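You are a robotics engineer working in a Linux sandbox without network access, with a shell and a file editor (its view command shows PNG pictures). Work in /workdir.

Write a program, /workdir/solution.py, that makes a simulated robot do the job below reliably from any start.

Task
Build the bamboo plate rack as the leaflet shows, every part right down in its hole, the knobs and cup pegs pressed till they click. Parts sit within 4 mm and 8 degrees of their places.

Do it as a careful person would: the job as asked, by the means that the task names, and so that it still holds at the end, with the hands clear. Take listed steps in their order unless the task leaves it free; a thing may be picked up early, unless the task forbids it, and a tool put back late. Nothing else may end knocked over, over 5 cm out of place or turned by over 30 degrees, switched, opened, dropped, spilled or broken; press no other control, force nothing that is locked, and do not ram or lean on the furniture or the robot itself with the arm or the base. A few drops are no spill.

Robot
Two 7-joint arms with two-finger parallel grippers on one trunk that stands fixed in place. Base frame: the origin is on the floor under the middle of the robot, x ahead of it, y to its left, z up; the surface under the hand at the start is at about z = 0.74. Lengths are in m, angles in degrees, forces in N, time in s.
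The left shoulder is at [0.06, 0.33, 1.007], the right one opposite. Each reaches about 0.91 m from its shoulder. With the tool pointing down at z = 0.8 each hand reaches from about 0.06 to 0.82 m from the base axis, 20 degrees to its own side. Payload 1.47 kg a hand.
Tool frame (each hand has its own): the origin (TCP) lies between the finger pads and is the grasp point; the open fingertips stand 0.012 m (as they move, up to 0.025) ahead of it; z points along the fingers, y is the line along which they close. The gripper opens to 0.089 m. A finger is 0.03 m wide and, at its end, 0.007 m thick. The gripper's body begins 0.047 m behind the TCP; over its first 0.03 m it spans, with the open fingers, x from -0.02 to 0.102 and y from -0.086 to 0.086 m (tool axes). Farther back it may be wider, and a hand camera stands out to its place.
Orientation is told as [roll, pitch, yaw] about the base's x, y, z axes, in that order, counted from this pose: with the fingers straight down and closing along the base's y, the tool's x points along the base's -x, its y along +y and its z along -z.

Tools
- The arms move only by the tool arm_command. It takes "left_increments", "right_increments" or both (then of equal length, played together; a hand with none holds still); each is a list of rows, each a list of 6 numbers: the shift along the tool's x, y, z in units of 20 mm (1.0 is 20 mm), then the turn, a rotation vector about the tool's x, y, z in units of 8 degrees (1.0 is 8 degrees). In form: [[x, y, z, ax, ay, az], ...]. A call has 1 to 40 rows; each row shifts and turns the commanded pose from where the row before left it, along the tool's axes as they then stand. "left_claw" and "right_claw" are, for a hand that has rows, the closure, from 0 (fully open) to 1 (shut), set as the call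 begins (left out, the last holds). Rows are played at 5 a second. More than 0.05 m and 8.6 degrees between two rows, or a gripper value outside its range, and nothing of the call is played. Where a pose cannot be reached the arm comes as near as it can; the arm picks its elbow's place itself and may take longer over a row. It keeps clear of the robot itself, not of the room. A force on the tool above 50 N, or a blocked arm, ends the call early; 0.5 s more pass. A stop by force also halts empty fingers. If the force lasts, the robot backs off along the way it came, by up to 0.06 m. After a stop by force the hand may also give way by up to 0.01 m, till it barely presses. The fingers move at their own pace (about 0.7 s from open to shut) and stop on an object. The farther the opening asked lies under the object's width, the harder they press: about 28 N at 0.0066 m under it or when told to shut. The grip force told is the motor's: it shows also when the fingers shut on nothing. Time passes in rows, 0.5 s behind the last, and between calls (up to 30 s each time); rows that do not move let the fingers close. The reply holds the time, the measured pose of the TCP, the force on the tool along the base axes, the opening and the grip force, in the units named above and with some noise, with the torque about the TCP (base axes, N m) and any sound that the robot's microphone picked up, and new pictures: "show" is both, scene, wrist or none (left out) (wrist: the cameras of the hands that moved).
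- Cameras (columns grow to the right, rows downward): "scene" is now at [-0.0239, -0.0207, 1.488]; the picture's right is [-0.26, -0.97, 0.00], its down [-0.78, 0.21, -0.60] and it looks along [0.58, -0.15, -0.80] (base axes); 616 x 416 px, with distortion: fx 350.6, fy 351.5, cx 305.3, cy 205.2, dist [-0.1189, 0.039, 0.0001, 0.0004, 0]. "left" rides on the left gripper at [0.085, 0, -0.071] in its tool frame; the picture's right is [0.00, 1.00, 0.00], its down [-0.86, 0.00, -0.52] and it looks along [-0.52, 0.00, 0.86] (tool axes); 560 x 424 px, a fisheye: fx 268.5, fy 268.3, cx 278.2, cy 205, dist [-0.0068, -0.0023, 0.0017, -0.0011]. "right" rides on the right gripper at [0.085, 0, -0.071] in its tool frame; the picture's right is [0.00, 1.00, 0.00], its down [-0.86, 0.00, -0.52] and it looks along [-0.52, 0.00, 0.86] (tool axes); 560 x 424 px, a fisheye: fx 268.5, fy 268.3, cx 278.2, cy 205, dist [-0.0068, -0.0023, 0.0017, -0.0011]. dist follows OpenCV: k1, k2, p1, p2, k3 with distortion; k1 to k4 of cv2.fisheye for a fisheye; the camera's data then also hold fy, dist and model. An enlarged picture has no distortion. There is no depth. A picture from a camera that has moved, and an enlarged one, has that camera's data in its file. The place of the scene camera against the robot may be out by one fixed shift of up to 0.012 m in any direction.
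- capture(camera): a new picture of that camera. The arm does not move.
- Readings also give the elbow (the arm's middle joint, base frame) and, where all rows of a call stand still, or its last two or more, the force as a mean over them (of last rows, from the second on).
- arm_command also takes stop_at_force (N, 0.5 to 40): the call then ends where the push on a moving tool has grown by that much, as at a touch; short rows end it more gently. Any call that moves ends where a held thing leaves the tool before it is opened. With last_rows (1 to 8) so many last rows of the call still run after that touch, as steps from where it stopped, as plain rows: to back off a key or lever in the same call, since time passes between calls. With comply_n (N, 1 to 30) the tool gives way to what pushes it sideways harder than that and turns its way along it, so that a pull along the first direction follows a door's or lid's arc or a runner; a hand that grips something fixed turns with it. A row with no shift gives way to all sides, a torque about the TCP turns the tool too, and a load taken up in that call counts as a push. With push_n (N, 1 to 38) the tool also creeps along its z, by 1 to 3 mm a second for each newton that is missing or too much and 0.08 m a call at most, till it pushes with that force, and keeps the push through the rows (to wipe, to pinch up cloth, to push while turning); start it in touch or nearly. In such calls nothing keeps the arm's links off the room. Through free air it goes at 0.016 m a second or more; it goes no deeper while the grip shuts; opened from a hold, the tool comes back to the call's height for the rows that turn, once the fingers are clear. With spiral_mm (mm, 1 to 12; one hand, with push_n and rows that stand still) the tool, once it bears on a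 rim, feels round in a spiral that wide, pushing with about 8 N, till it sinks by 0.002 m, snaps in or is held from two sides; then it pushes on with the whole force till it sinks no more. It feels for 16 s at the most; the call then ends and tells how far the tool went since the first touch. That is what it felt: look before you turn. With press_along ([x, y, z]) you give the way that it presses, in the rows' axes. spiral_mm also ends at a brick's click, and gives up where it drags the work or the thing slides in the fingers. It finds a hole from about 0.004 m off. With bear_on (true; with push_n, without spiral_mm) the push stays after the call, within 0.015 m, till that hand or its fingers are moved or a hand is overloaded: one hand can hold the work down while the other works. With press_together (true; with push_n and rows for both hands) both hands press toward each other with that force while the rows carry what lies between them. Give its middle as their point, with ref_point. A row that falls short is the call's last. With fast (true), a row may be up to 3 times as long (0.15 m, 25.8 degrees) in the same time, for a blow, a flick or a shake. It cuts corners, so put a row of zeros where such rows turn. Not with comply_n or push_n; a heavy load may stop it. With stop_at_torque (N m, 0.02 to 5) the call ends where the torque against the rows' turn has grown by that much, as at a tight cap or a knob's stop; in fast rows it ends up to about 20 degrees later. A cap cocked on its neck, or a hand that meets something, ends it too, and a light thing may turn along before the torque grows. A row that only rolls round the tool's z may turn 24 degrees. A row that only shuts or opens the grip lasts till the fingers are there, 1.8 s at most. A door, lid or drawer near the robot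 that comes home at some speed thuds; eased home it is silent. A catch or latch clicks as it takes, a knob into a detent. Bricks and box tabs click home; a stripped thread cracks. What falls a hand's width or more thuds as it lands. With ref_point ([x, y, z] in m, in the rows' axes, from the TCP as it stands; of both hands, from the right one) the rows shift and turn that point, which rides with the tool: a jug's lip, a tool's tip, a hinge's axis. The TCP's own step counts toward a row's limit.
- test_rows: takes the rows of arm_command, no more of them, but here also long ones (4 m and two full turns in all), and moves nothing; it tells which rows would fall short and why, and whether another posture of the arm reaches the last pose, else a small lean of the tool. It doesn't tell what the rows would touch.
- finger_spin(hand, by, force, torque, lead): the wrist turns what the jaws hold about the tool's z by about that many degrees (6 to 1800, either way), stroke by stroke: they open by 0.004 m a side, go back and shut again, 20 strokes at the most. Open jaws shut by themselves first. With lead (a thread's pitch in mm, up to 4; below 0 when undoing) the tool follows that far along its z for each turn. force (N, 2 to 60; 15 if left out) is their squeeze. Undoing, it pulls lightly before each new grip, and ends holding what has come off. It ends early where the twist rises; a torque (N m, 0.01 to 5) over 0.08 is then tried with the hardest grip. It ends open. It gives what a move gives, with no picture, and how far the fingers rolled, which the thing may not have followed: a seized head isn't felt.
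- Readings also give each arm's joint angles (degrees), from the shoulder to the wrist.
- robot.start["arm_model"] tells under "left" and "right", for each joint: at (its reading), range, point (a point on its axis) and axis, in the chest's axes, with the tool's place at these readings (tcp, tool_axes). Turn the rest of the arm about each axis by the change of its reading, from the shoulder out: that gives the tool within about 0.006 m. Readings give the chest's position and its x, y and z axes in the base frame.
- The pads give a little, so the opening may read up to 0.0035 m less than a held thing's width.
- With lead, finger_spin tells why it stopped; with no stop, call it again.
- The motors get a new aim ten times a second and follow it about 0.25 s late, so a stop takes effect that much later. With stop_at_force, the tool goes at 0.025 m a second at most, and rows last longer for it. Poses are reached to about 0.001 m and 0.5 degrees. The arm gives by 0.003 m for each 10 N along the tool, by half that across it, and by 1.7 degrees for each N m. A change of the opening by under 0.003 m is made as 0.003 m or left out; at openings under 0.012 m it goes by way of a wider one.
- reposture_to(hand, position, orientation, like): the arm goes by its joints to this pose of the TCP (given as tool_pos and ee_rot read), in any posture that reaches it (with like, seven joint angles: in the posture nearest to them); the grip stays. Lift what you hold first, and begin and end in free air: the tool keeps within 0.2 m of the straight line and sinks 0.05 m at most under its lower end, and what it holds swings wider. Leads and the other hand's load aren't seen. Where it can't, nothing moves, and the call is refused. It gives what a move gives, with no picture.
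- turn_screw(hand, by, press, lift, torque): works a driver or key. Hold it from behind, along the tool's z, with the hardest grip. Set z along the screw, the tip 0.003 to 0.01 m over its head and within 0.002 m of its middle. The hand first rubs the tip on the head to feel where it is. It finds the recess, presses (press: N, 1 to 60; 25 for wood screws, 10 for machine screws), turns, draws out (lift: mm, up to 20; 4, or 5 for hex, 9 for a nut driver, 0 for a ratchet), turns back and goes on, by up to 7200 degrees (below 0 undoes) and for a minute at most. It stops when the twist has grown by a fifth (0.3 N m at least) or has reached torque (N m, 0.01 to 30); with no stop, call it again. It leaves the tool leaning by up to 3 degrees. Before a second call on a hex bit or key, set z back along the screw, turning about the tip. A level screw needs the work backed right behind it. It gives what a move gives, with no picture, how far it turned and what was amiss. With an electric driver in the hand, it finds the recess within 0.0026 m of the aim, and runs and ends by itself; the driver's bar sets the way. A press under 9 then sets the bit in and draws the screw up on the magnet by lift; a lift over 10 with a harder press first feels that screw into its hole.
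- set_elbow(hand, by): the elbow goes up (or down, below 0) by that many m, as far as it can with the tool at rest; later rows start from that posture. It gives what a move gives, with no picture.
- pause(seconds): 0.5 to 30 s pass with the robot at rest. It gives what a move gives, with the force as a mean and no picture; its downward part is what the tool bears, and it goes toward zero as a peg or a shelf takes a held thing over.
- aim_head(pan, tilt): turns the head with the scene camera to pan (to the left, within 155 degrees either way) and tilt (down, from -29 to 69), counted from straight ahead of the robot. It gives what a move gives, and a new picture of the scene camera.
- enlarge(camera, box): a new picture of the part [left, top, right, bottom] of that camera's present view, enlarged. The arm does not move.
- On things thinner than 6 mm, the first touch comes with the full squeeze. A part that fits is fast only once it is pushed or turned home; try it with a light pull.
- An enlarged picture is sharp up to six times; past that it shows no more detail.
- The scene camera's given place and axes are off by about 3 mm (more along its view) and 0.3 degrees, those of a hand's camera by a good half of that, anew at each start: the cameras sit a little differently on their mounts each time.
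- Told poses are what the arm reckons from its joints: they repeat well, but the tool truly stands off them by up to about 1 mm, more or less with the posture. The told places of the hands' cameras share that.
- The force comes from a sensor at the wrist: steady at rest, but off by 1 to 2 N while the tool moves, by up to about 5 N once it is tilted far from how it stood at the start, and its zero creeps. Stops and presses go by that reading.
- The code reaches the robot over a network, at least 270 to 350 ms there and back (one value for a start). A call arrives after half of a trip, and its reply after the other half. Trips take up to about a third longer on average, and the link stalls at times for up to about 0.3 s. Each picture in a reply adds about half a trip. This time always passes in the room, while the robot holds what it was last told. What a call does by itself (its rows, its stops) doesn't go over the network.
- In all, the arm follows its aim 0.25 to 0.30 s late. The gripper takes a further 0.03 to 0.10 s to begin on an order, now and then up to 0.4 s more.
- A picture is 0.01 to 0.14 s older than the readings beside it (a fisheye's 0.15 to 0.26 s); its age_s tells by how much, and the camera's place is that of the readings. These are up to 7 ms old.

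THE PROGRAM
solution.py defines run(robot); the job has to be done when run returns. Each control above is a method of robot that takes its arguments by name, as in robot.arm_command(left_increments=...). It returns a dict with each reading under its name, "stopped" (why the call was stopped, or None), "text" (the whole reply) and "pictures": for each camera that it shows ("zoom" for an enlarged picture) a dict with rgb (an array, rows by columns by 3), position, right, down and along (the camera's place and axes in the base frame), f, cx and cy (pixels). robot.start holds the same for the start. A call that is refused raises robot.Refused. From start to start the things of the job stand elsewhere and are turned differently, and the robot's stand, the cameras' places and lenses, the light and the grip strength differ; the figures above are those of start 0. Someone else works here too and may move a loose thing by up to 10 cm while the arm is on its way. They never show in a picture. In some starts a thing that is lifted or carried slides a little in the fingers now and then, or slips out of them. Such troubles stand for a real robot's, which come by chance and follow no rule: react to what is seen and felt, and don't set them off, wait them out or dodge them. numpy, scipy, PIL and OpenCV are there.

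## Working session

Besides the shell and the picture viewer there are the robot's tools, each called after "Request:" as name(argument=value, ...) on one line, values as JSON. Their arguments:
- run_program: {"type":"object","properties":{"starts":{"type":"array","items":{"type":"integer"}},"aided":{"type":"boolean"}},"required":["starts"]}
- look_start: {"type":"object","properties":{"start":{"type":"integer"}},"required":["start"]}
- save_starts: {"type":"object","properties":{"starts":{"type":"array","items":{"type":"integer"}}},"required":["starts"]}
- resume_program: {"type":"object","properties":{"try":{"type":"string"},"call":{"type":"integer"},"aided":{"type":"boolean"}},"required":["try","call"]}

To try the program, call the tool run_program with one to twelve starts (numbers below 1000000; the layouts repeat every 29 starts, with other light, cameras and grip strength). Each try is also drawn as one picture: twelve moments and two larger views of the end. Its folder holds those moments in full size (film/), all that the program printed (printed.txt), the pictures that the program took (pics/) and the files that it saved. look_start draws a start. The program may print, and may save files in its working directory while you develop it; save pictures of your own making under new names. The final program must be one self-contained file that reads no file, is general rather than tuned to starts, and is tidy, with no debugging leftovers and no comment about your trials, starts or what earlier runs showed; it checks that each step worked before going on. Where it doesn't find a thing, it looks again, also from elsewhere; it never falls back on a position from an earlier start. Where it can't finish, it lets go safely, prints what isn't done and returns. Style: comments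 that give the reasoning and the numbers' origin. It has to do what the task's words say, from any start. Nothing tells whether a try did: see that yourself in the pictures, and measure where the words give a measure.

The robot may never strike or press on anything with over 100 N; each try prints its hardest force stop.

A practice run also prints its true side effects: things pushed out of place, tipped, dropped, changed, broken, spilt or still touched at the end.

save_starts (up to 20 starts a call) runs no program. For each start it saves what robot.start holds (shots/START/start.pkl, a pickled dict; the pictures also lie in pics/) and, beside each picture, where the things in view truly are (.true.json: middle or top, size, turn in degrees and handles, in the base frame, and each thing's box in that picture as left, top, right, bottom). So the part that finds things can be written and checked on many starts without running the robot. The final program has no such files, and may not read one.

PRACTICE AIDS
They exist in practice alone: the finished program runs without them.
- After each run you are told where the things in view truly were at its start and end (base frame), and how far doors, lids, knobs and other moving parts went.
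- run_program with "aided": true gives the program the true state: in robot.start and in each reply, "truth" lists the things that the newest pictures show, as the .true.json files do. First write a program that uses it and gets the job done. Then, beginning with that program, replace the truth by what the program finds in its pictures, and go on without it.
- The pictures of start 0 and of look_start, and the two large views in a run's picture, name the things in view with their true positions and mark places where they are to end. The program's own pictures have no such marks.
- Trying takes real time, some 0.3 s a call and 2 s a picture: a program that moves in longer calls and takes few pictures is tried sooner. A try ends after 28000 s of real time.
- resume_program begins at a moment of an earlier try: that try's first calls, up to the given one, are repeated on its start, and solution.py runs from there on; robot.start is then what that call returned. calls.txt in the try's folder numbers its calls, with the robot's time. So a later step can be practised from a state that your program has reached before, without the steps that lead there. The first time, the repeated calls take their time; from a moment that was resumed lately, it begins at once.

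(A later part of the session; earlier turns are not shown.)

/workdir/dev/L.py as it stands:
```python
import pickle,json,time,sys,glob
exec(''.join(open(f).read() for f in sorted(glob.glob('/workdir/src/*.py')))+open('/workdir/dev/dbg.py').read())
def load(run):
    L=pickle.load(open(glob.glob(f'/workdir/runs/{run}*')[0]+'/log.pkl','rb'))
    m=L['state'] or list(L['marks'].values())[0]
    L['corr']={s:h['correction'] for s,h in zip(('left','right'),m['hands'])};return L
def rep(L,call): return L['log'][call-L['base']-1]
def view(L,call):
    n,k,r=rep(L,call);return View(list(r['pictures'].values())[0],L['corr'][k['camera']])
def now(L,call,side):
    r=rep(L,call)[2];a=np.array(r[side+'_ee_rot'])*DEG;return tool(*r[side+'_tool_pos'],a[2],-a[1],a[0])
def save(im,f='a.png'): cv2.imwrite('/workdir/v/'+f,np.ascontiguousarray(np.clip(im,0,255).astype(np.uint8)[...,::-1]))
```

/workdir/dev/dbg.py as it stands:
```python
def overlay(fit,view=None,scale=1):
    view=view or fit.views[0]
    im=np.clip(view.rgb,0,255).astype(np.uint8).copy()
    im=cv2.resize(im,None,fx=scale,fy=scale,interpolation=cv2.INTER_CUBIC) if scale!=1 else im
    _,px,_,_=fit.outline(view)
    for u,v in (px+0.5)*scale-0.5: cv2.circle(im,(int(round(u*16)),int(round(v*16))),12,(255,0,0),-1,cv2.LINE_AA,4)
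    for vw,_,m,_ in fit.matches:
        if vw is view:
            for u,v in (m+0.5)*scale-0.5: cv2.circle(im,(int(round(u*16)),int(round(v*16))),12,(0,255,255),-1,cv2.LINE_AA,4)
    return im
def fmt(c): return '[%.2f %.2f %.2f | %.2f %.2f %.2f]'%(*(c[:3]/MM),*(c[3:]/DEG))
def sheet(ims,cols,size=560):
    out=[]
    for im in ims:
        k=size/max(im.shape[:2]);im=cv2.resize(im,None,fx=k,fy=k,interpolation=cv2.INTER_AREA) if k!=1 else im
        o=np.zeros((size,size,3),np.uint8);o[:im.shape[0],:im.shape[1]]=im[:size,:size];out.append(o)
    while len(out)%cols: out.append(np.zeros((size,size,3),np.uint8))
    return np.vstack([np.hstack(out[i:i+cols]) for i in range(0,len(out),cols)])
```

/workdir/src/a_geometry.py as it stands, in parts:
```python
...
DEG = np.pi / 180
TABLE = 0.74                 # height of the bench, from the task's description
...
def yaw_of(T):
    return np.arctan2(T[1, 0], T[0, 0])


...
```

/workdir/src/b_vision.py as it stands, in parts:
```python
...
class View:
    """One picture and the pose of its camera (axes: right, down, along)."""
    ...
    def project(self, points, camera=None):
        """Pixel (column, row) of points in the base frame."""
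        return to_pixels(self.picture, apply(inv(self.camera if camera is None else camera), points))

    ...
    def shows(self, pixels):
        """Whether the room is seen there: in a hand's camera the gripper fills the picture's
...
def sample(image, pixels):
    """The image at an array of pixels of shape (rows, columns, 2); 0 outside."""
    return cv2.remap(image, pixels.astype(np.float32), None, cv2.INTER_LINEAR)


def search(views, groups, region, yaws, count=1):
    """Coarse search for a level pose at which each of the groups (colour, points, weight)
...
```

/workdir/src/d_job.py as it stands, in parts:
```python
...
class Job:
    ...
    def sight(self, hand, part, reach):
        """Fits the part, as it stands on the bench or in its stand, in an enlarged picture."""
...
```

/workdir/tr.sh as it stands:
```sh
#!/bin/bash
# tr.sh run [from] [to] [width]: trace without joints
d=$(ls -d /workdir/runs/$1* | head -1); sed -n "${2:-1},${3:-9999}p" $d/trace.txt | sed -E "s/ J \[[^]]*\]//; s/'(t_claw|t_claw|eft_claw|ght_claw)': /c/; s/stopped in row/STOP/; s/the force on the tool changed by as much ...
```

View /workdir/v/a.png

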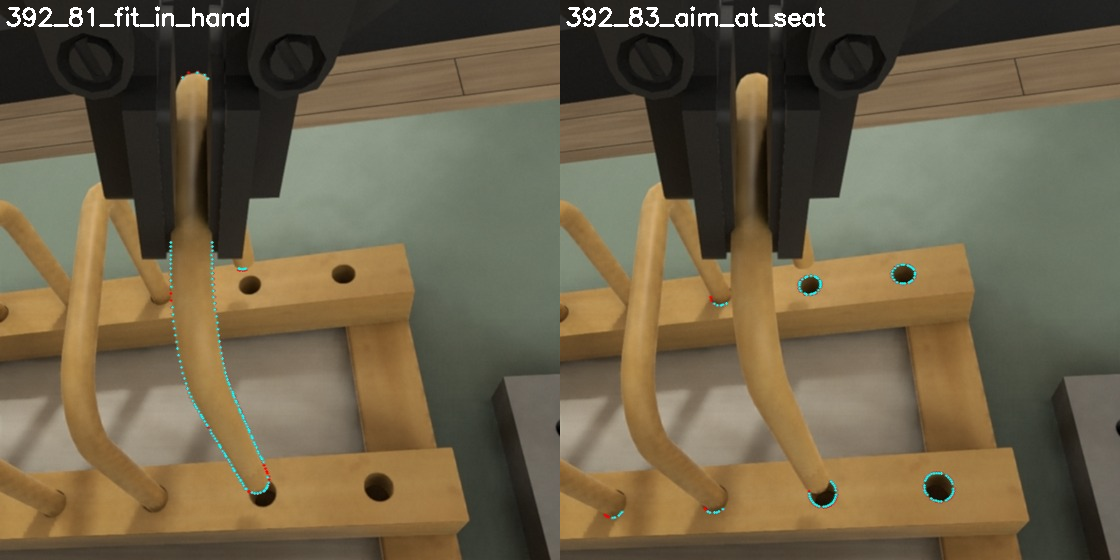

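```bash
cd /workdir && for a in "14 434" "3 344" "5 348" "9 300" "11 094" "12 140" "2 149"; do set -- $a; grep "fit_$2_.*in_hand" runs/017_start$1/trace.txt | cut -c5-150 | sed "s/^/$1 /"; done; echo; cat > dev/t15.py <<'E'
import re,glob,sys,numpy as np
for d in sorted(glob.glob('/workdir/runs/'+sys.argv[1]+'*')):
  for t in open(d+'/trace.txt').read().split('==== step ')[1:]:
    Ls=[l for l in t.split('\n') if 'fit_in_hand' in l]
    for a,b in zip(Ls[::2],Ls[1::2]):
        v=[float(x) for x in re.search(r'\[(.*?)\]',b).group(1).replace('|','').split()]
        sa,sb=[float(re.search(r'sup ([\d.]+)',x).group(1)) for x in (a,b)]
        if np.hypot(v[0],v[2])>2.4 or abs(v[4])>3 or sa<0.7: print(d[-7:],t[:12].split(' call')[0],b.split()[0][4:7],v,sa,sb)
E
python3 dev/t15.py 017
```

```text
14 fit_434_90_fit_in_hand wood [-0.93 -0.35 -0.40 | -0.80 -0.44 -0.51] sp [0.19 0.09 0.27 | 0.05 0.11 0.20] sup 0.90 sw 0.06 n=277 0.1s
14 fit_434_91_fit_in_hand wood [0.10 -0.51 -3.49 | -0.91 -0.64 -0.08] sp [0.24 0.07 0.21 | 0.05 0.13 0.16] sup 0.94 sw -0.03 n=296 0.3s
3 fit_344_68_fit_in_hand wood [-0.19 0.83 -0.09 | 1.04 0.06 0.39] sp [0.18 0.07 0.26 | 0.05 0.12 0.15] sup 0.81 sw 0.02 n=243 0.1s
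3 fit_344_69_fit_in_hand wood [2.58 0.71 -4.90 | 0.39 1.70 0.31] sp [0.23 0.05 0.26 | 0.06 0.14 0.13] sup 0.73 sw -0.32 n=259 0.3s
5 fit_348_71_fit_in_hand wood [-0.85 0.86 -0.42 | 1.34 0.15 0.67] sp [0.21 0.09 0.28 | 0.05 0.13 0.18] sup 0.83 sw 0.16 n=247 0.1s
5 fit_348_72_fit_in_hand wood [0.72 0.69 -4.95 | 0.79 2.89 0.08] sp [0.25 0.08 0.49 | 0.05 0.14 0.20] sup 0.74 sw -0.17 n=253 0.3s
9 fit_300_58_fit_in_hand wood [-0.21 0.22 -0.03 | -0.45 -0.01 0.28] sp [0.20 0.09 0.23 | 0.07 0.16 0.18] sup 0.65 sw -0.03 n=195 0.1s
9 fit_300_59_fit_in_hand wood [0.26 0.31 -3.66 | 0.43 -1.25 0.23] sp [0.35 0.08 0.37 | 0.06 0.20 0.19] sup 0.66 sw 0.01 n=206 0.2s
11 fit_094_18_fit_in_hand hole [0.18 0.19 3.44 | 0.08 0.38 0.09] sp [0.03 0.04 0.06 | 0.28 0.05 0.03] sup 0.91 sw -0.14 n=187 0.0s
11 fit_094_19_fit_in_hand hole [0.12 0.21 3.65 | 0.31 0.31 0.07] sp [0.03 0.04 0.06 | 0.44 0.05 0.03] sup 0.96 sw -0.17 n=192 0.1s
12 fit_140_28_fit_in_hand knob [-0.50 -0.09 -0.56 | 0.00 -0.07 0.00] sp [0.22 0.09 0.21 | 0.30 0.30 0.30] sup 0.34 sw 0.12 n=88 0.1s
12 fit_140_29_fit_in_hand knob [-2.15 0.47 -1.56 | 0.24 -2.79 0.00] sp [0.92 0.05 0.85 | 0.33 0.78 0.30] sup 0.99 sw 0.12 n=270 0.1s
2 fit_149_31_fit_in_hand knob [-1.07 -0.02 -0.93 | 0.07 0.01 0.00] sp [0.21 0.05 0.21 | 0.27 0.29 0.30] sup 0.66 sw -0.32 n=158 0.1s
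2 fit_149_32_fit_in_hand knob [-3.80 -0.03 0.53 | 0.08 9.67 -0.01] sp [0.89 0.06 0.92 | 0.41 0.83 0.30] sup 0.96 sw -0.29 n=211 0.1s

_start1 7 cup peg ca 223 [-1.43, 0.07, 5.34, 0.28, -3.4, -0.01] 0.77 0.55
_start1 12 hoop 348 [-0.9, 0.17, 3.37, 0.06, 0.15, -0.36] 0.74 0.71
start10 0 post 051 [-1.66, 0.43, 6.2, -0.06, 0.09, 0.04] 0.94 0.86
start10 0 post 058 [-1.68, 0.05, 4.79, -0.02, 1.75, 0.01] 0.93 0.9
start10 4 knob 152 [-1.41, -0.17, 2.28, 0.25, 2.15, -0.0] 0.97 0.95
start10 6 cup peg ca 212 [-0.72, 0.3, 5.1, 0.02, -4.39, 0.01] 0.62 0.52
start10 7 cup peg ca 239 [-0.92, 0.4, 5.4, 0.14, -4.55, 0.01] 0.7 0.63
start11 2 cup rail c 094 [0.12, 0.21, 3.65, 0.31, 0.31, 0.07] 0.91 0.96
start11 5 cup peg ca 176 [-0.61, 0.07, 4.77, -0.0, -5.4, 0.0] 0.77 0.63
start11 6 cup peg ca 202 [-0.87, -0.12, 3.19, -0.07, -3.15, 0.0] 0.76 0.55
start11 7 cup peg ca 229 [-1.36, -0.09, 5.02, 0.19, -3.13, -0.01] 0.66 0.62
start12 0 post 051 [-4.55, 0.43, 3.49, 0.16, 1.95, 0.0] 0.74 0.85
start12 1 post 072 [4.91, 0.56, -2.3, 0.12, 3.41, -0.0] 0.84 0.64
start12 3 knob 109 [-1.97, 0.39, 2.29, -0.12, 3.7, 0.0] 0.8 0.82
start12 4 knob 140 [-2.15, 0.47, -1.56, 0.24, -2.79, 0.0] 0.34 0.99
start12 6 cup peg ca 204 [0.73, 0.26, -0.99, -0.26, -0.75, 0.02] 0.59 0.64
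start12 7 cup peg ca 231 [0.12, 0.46, -0.54, -0.03, -0.97, 0.02] 0.65 0.64
start13 5 cup peg ca 171 [1.72, 0.07, -1.89, 0.01, -1.38, 0.0] 0.8 0.85
start13 6 cup peg ca 198 [0.89, -0.0, -0.8, -0.18, -0.18, 0.01] 0.65 0.68
start13 7 cup peg ca 225 [1.5, 0.11, -0.34, -0.13, -1.03, 0.01] 0.66 0.67
start14 5 cup peg ca 181 [-0.08, 0.15, 2.87, -0.08, -2.8, 0.01] 0.77 0.68
start14 6 cup peg ca 208 [-0.79, -0.09, 4.39, -0.51, -3.7, 0.02] 0.86 0.67
start14 7 cup peg ca 235 [-0.44, 0.13, 3.51, -0.03, -2.42, 0.01] 0.81 0.61
start14 15 hoop 434 [0.1, -0.51, -3.49, -0.91, -0.64, -0.08] 0.9 0.94
_start2 1 post 072 [5.64, 0.55, -2.46, 0.23, 3.02, -0.0] 0.8 0.67
_start2 4 knob 149 [-3.8, -0.03, 0.53, 0.08, 9.67, -0.01] 0.66 0.96
_start2 5 cup peg ca 182 [-1.86, 0.49, 3.82, -0.29, -2.79, 0.02] 0.67 0.53
_start3 12 hoop 344 [2.58, 0.71, -4.9, 0.39, 1.7, 0.31] 0.81 0.73
_start5 12 hoop 348 [0.72, 0.69, -4.95, 0.79, 2.89, 0.08] 0.83 0.74
_start7 0 post 051 [0.51, 0.18, 2.57, 0.28, 0.75, -0.04] 0.95 0.91
_start8 0 post 052 [-1.55, 0.07, 2.2, -0.09, 1.12, 0.01] 0.93 0.91
_start8 1 post 073 [-1.74, 0.17, 1.78, 0.24, 0.88, -0.0] 0.86 0.85
_start8 4 knob 142 [-1.13, 0.21, 2.13, 0.35, 0.77, -0.0] 0.95 0.97
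_start8 11 hoop 323 [-1.32, -0.78, 0.74, 0.34, -0.43, -0.8] 0.63 0.7
_start8 12 hoop 344 [-1.13, -0.66, 0.79, -0.0, -0.55, -1.12] 0.69 0.7
_start9 4 knob 143 [-2.12, -0.21, 1.56, -0.44, 2.5, 0.0] 0.78 0.73
_start9 6 cup peg ca 201 [-1.07, -0.07, 4.97, 0.59, -4.72, -0.02] 0.74 0.65
_start9 7 cup peg ca 227 [0.99, 0.05, 0.49, 0.2, -3.7, -0.01] 0.53 0.59
_start9 10 hoop 300 [0.26, 0.31, -3.66, 0.43, -1.25, 0.23] 0.65 0.66
```

```bash
cd /workdir && n=$(grep -n "==== step 16" runs/017_start12/trace.txt | cut -d: -f1); ./tr.sh 017_start12 $((n)) $((n+22)) 150 | grep -v "miss"; grep -A12 "Traceback" runs/017_start12/trace.txt | grep "line" | cut -c1-80; tail -32 runs/017_start7/trace.txt | grep -v "^    [a-z~]" | cut -c1-150 | head -14; ls runs/017_start12/pics | tail -8; python3 - <<'E'
import cv2,glob,numpy as np
exec(open('/workdir/dev/dbg.py').read())
f=sorted(glob.glob('/workdir/runs/017_start12/pics/*.png'))
g=sorted(glob.glob('/workdir/runs/017_start12/fit_*sight.jpg'))[-1]
ims=[cv2.imread(x) for x in [g]+f[-5:-3]+f[-1:]]
cv2.imwrite('/workdir/v/a.png',sheet(ims,2,560))
E
```

```text
==== step 16 pot call 413
414 t=777.2 l n=1 [0.4597,0.0541,0.9129] [-11.7,0.1,4.0] F [-1.3,0.1,0.2] w 0.0184 0.1 c0.8 
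415 t=780.0 l n=0 [0.3609,0.4399,1.0795] [0.0,-0.2,50.0] F [-0.5,0.2,0.1] w 0.0184 0.0  
416 t=782.2 l n=3 [0.3602,0.44,1.0797] [0.0,-0.2,50.0] F [-0.5,0.2,0.1] w 0.0184 0.1 c0.8 
417 t=788.4 r n=0 [0.6503,-0.4481,1.0093] [0.1,-20.2,74.9] F [-0.2,-0.1,0.5] w 0.0236 0.0  
418 t=790.8 r n=8 [0.6503,-0.4482,0.8592] [-0.1,-20.1,75.0] F [0.0,-0.4,0.3] w 0.0683 0.0 c0.23 
419 enlarge camera: right,box: [193,89,365,261] 
    fit_419_90_sight pot [2.13 5.66 -0.17 | -0.04 -0.05 0.00] sp [0.15 0.41 0.26 | 0.13 0.09 0.00] sup 0.34 sw -0.18 n=130 0.1s
420 t=793.9 r n=6 [0.6499,-0.4483,1.0091] [-0.1,-20.1,74.9] F [-0.1,0.0,-0.1] w 0.0683 0.1 c0.23 
421 t=797.3 r n=0 [0.4856,-0.4682,1.0447] [-9.1,4.7,-166.2] F [-0.1,-0.2,0.8] w 0.0683 0.0  
422 t=800.6 r n=0 [0.5582,-0.4907,1.0804] [-0.1,-0.1,-47.8] F [-0.4,-0.1,0.5] w 0.0683 0.0  
423 t=802.2 r n=3 [0.5582,-0.4908,1.0799] [-0.1,-0.1,-47.9] F [-0.2,-0.1,0.5] w 0.0887 0.1 c0.0 
424 capture camera: right 
425 t=804.8 r n=0 [0.5813,-0.3741,1.0795] [0.1,0.1,-34.7] F [0.0,-0.1,0.7] w 0.0887 0.0  
426 t=807.1 r n=3 [0.5813,-0.373,1.0798] [0.1,0.1,-34.7] F [0.1,0.2,0.7] w 0.0887 0.1 c0.0 
427 capture camera: right 
Traceback (most recent call last):
  File "solution.py",line 1357,in run
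    DEV(job,R,state,marks)
    ~~~^^^^^^^^^^^^^^^^^^^^^^
  File "solution.py", line 1357, in run
  File "solution.py", line 1376, in DEV
  File "solution.py", line 1259, in step
  File "solution.py", line 1083, in take
147 t=294.1 r n=3 [0.6724, 0.1692, 0.9149] [-0.1, -30.1, 57.2] F [0.0, -0.6, -0.6] w 0.0335 0.0 {'ght_claw': 0.62} J [38.6, 50.8, -2.4, 61.1, 17.7, 40
148 t=296.1 r n=6 [0.6727, 0.169, 0.9484] [-0.1, -30.1, 57.2] F [0.3, -0.3, -0.5] w 0.0335 0.1 {'ght_claw': 0.62} J [38.7, 49.4, -3.1, 58.1, 17.2, 45.
      miss [0.82 0.12 0.11 | 0.10 -0.16 0.23]
149 enlarge {'camera': 'right', 'box': [236, 144, 326, 234]} 
Traceback (most recent call last):
  File "solution.py", line 1357, in run
    DEV(job, R, state, marks)
  File "solution.py", line 1376, in DEV
  File "solution.py", line 1260, in step
  File "solution.py", line 1179, in put
  File "solution.py", line 1205, in push_home
  File "solution.py", line 1015, in travel
    (top, _), *stops = self.route(hand, goal, max(hand.opening, opening or 0))
479_right.json
479_right.png
481_left.json
481_left.png
482_right.json
482_right.png
483_scene.json
483_scene.png
```

View /workdir/v/a.png

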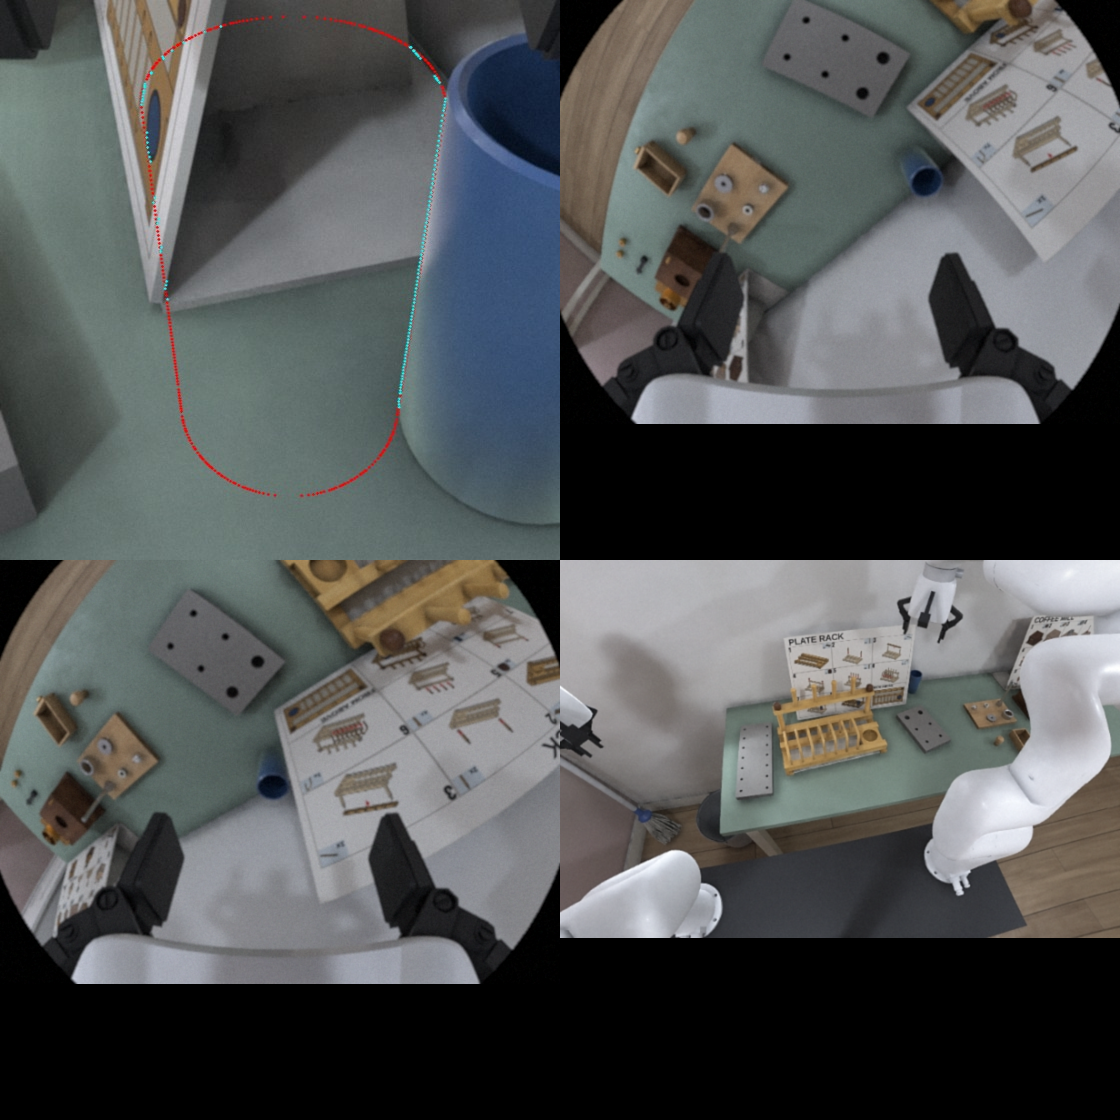

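```bash
cd /workdir && cat > dev/t16.py <<'E'
import json,glob,pickle,numpy as np
names=set()
for s in range(20):
    T={}
    for f in glob.glob(f'/workdir/shots/{s}/pics/*.true.json'):
        d=json.load(open(f));d=d['things'] if isinstance(d,dict) else d
        for t in d: T[(t['name'],tuple(t['centre']))]=t
    names|={(k[0],tuple(T[k]['size'])) for k in T}
    g=lambda n:[list(k[1][:2]) for k in T if k[0]==n]
    print(s,'frame',g('plate rack frame'),'leaf',g('leaflet'),'pot',g('spoon pot'),'knobs',g('post knob'))
print(sorted(names))
E
python3 dev/t16.py | cut -c1-900; python3 - <<'E'
import pickle
L=pickle.load(open('/workdir/runs/017_start12/log.pkl','rb'));T={}
for n,k,r in L['log']:
    for t in r.get('truth',[]): T[t['name']]=t
for n,t in T.items():
    if not any(w in n for w in('hoop','peg','post','rail')) or 'block' in n: print(n,t['centre'],t['size'],t['yaw'],t['tilt'])
E
```

```text
0 frame [[0.498, -0.094]] leaf [] pot [[0.54, -0.565]] knobs [[0.416, -0.416], [0.365, -0.354]]
1 frame [[0.474, -0.018]] leaf [] pot [[0.358, -0.419]] knobs [[0.305, -0.219], [0.3, -0.315]]
2 frame [[0.546, -0.121]] leaf [] pot [[0.462, -0.523]] knobs [[0.33, -0.33], [0.399, -0.435]]
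3 frame [[0.55, -0.032]] leaf [] pot [[0.438, -0.375]] knobs [[0.435, -0.243], [0.408, -0.311]]
4 frame [[0.526, -0.104]] leaf [] pot [[0.361, -0.393]] knobs [[0.428, -0.322], [0.422, -0.482]]
5 frame [[0.543, -0.031]] leaf [] pot [[0.43, -0.424]] knobs [[0.378, -0.238], [0.329, -0.294]]
6 frame [[0.541, -0.033]] leaf [] pot [[0.537, -0.427]] knobs [[0.404, -0.199], [0.375, -0.348]]
7 frame [[0.594, 0.024]] leaf [] pot [[0.439, -0.423]] knobs [[0.435, -0.194], [0.425, -0.355]]
8 frame [[0.502, -0.004]] leaf [] pot [[0.49, -0.477]] knobs [[0.356, -0.291], [0.382, -0.377]]
9 frame [[0.449, -0.003]] leaf [] pot [[0.346, -0.481]] knobs [[0.283, -0.237], [0.372, -0.382]]
10 frame [[0.575, 0.015]] leaf [] pot [[0.433, -0.354]] knobs [[0.398, -0.191], [0.433, -0.257]]
11 frame [[0.537, -0.017]] leaf [] pot [[0.344, -0.311]] knobs [[0.334, -0.203], [0.415, -0.43]]
12 frame [[0.502, -0.093]] leaf [] pot [[0.699, -0.462]] knobs [[0.416, -0.312], [0.361, -0.457]]
13 frame [[0.59, -0.026]] leaf [] pot [[0.479, -0.48]] knobs [[0.403, -0.259], [0.48, -0.409]]
14 frame [[0.564, -0.098]] leaf [] pot [[0.427, -0.502]] knobs [[0.561, -0.334], [0.489, -0.325]]
15 frame [[0.51, 0.028]] leaf [] pot [[0.403, -0.379]] knobs [[0.375, -0.222], [0.375, -0.287]]
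16 frame [[0.483, -0.003]] leaf [] pot [[0.306, -0.355]] knobs [[0.296, -0.204], [0.473, -0.393]]
17 frame [[0.533, -0.056]] leaf [] pot [[0.353, -0.456]] knobs [[0.347, -0.32], [0.394, -0.326]]
18 frame [[0.512, -0.033]] leaf [] pot [[0.595, -0.409]] knobs [[0.373, -0.078], [0.34, -0.33]]
19 frame [[0.501, 0.045]] leaf [] pot [[0.353, -0.428]] knobs [[0.369, -0.189], [0.271, -0.282]]
[('cup peg', (0.017, 0.017, 0.076)), ('cup rail', (0.33, 0.026, 0.016)), ('plate hoop', (0.008, 0.09, 0.093)), ('plate rack frame', (0.34, 0.18, 0.036)), ('post knob', (0.024, 0.024, 0.022)), ('rack post', (0.018, 0.018, 0.135)), ('spoon pot', (0.05, 0.05, 0.085))]
plate rack frame [0.502, -0.093, 0.758] [0.34, 0.18, 0.036] -86.0 0
spoon pot [0.699, -0.462, 0.782] [0.05, 0.05, 0.085] -77.0 0
```

```bash
cd /workdir && cat > dev/t17.py <<'E'
exec(open('/workdir/dev/L.py').read())
ims=[]
for s in (1,3,7,12):
    L=load('017_start%d'%s);V=[View(list(r['pictures'].values())[0]) for n,k,r in L['log'][:20] if n=='capture']
    m=L['marks'][0];leaf=m['things'][1]['local'];print(s,np.round(leaf[:2,3],3),round(yaw_of(leaf)/DEG,1),len(V))
    X,Y=np.meshgrid(np.arange(0.95,0.15,-0.002),np.arange(0.6,-0.9,-0.002),indexing='ij');P=np.stack([X,Y,X*0+TABLE],-1)
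    tot=0;cnt=0
    for v in V:
        p=v.project(P);w=v.shows(p)/np.linalg.norm(P-v.camera[:3,3],axis=-1)**12;tot=tot+sample(v.rgb,p)*w[...,None];cnt=cnt+w
    im=(tot/np.maximum(cnt,1e-9)[...,None]).astype(np.uint8).copy()
    for x in (0.7,0.8,0.9): r=int((0.95-x)/0.002);im[r,::6]=(255,0,0)
    im[int((0.95-leaf[0,3])/0.002),::4]=(0,0,255)
    ims.append(im)
save(np.vstack([np.hstack(ims[:2]),np.hstack(ims[2:])]))
E
python3 dev/t17.py
```

```text
1 [ 0.71  -0.038] 0.0 4
3 [ 0.716 -0.072] 0.0 4
7 [ 0.73 -0.05] 0.0 4
12 [ 0.626 -0.198] 0.0 4
```

View /workdir/v/a.png

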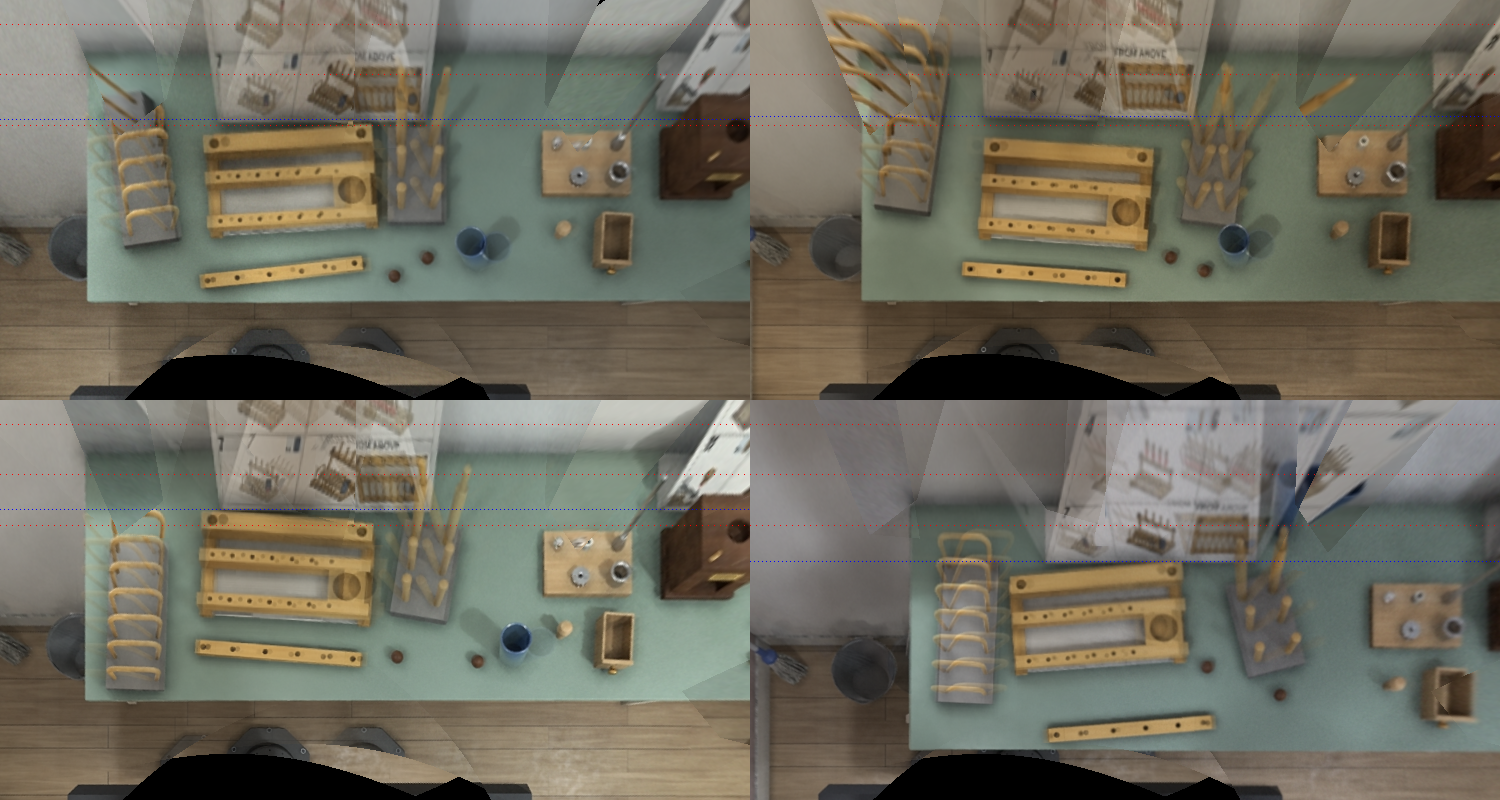

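```bash
cd /workdir && sed -i "s#L=pickle.load(open(glob.glob(f'/workdir/runs/{run}\*')\[0\]#L=pickle.load(open(sorted(glob.glob(f'/workdir/runs/{run}*'))[0]#" dev/L.py && python3 - <<'E'
import cv2,numpy as np
ims=[]
for s in range(20):
    im=cv2.imread(f'/workdir/shots/{s}/pics/000_scene.png')[70:330,90:600].copy();cv2.putText(im,str(s),(5,25),0,0.8,(0,0,255),2);ims.append(cv2.resize(im,(400,204),interpolation=cv2.INTER_AREA))
cv2.imwrite('/workdir/v/a.png',np.vstack([np.hstack(ims[k:k+4]) for k in range(0,20,4)]))
E
```

```text
(no output)
```

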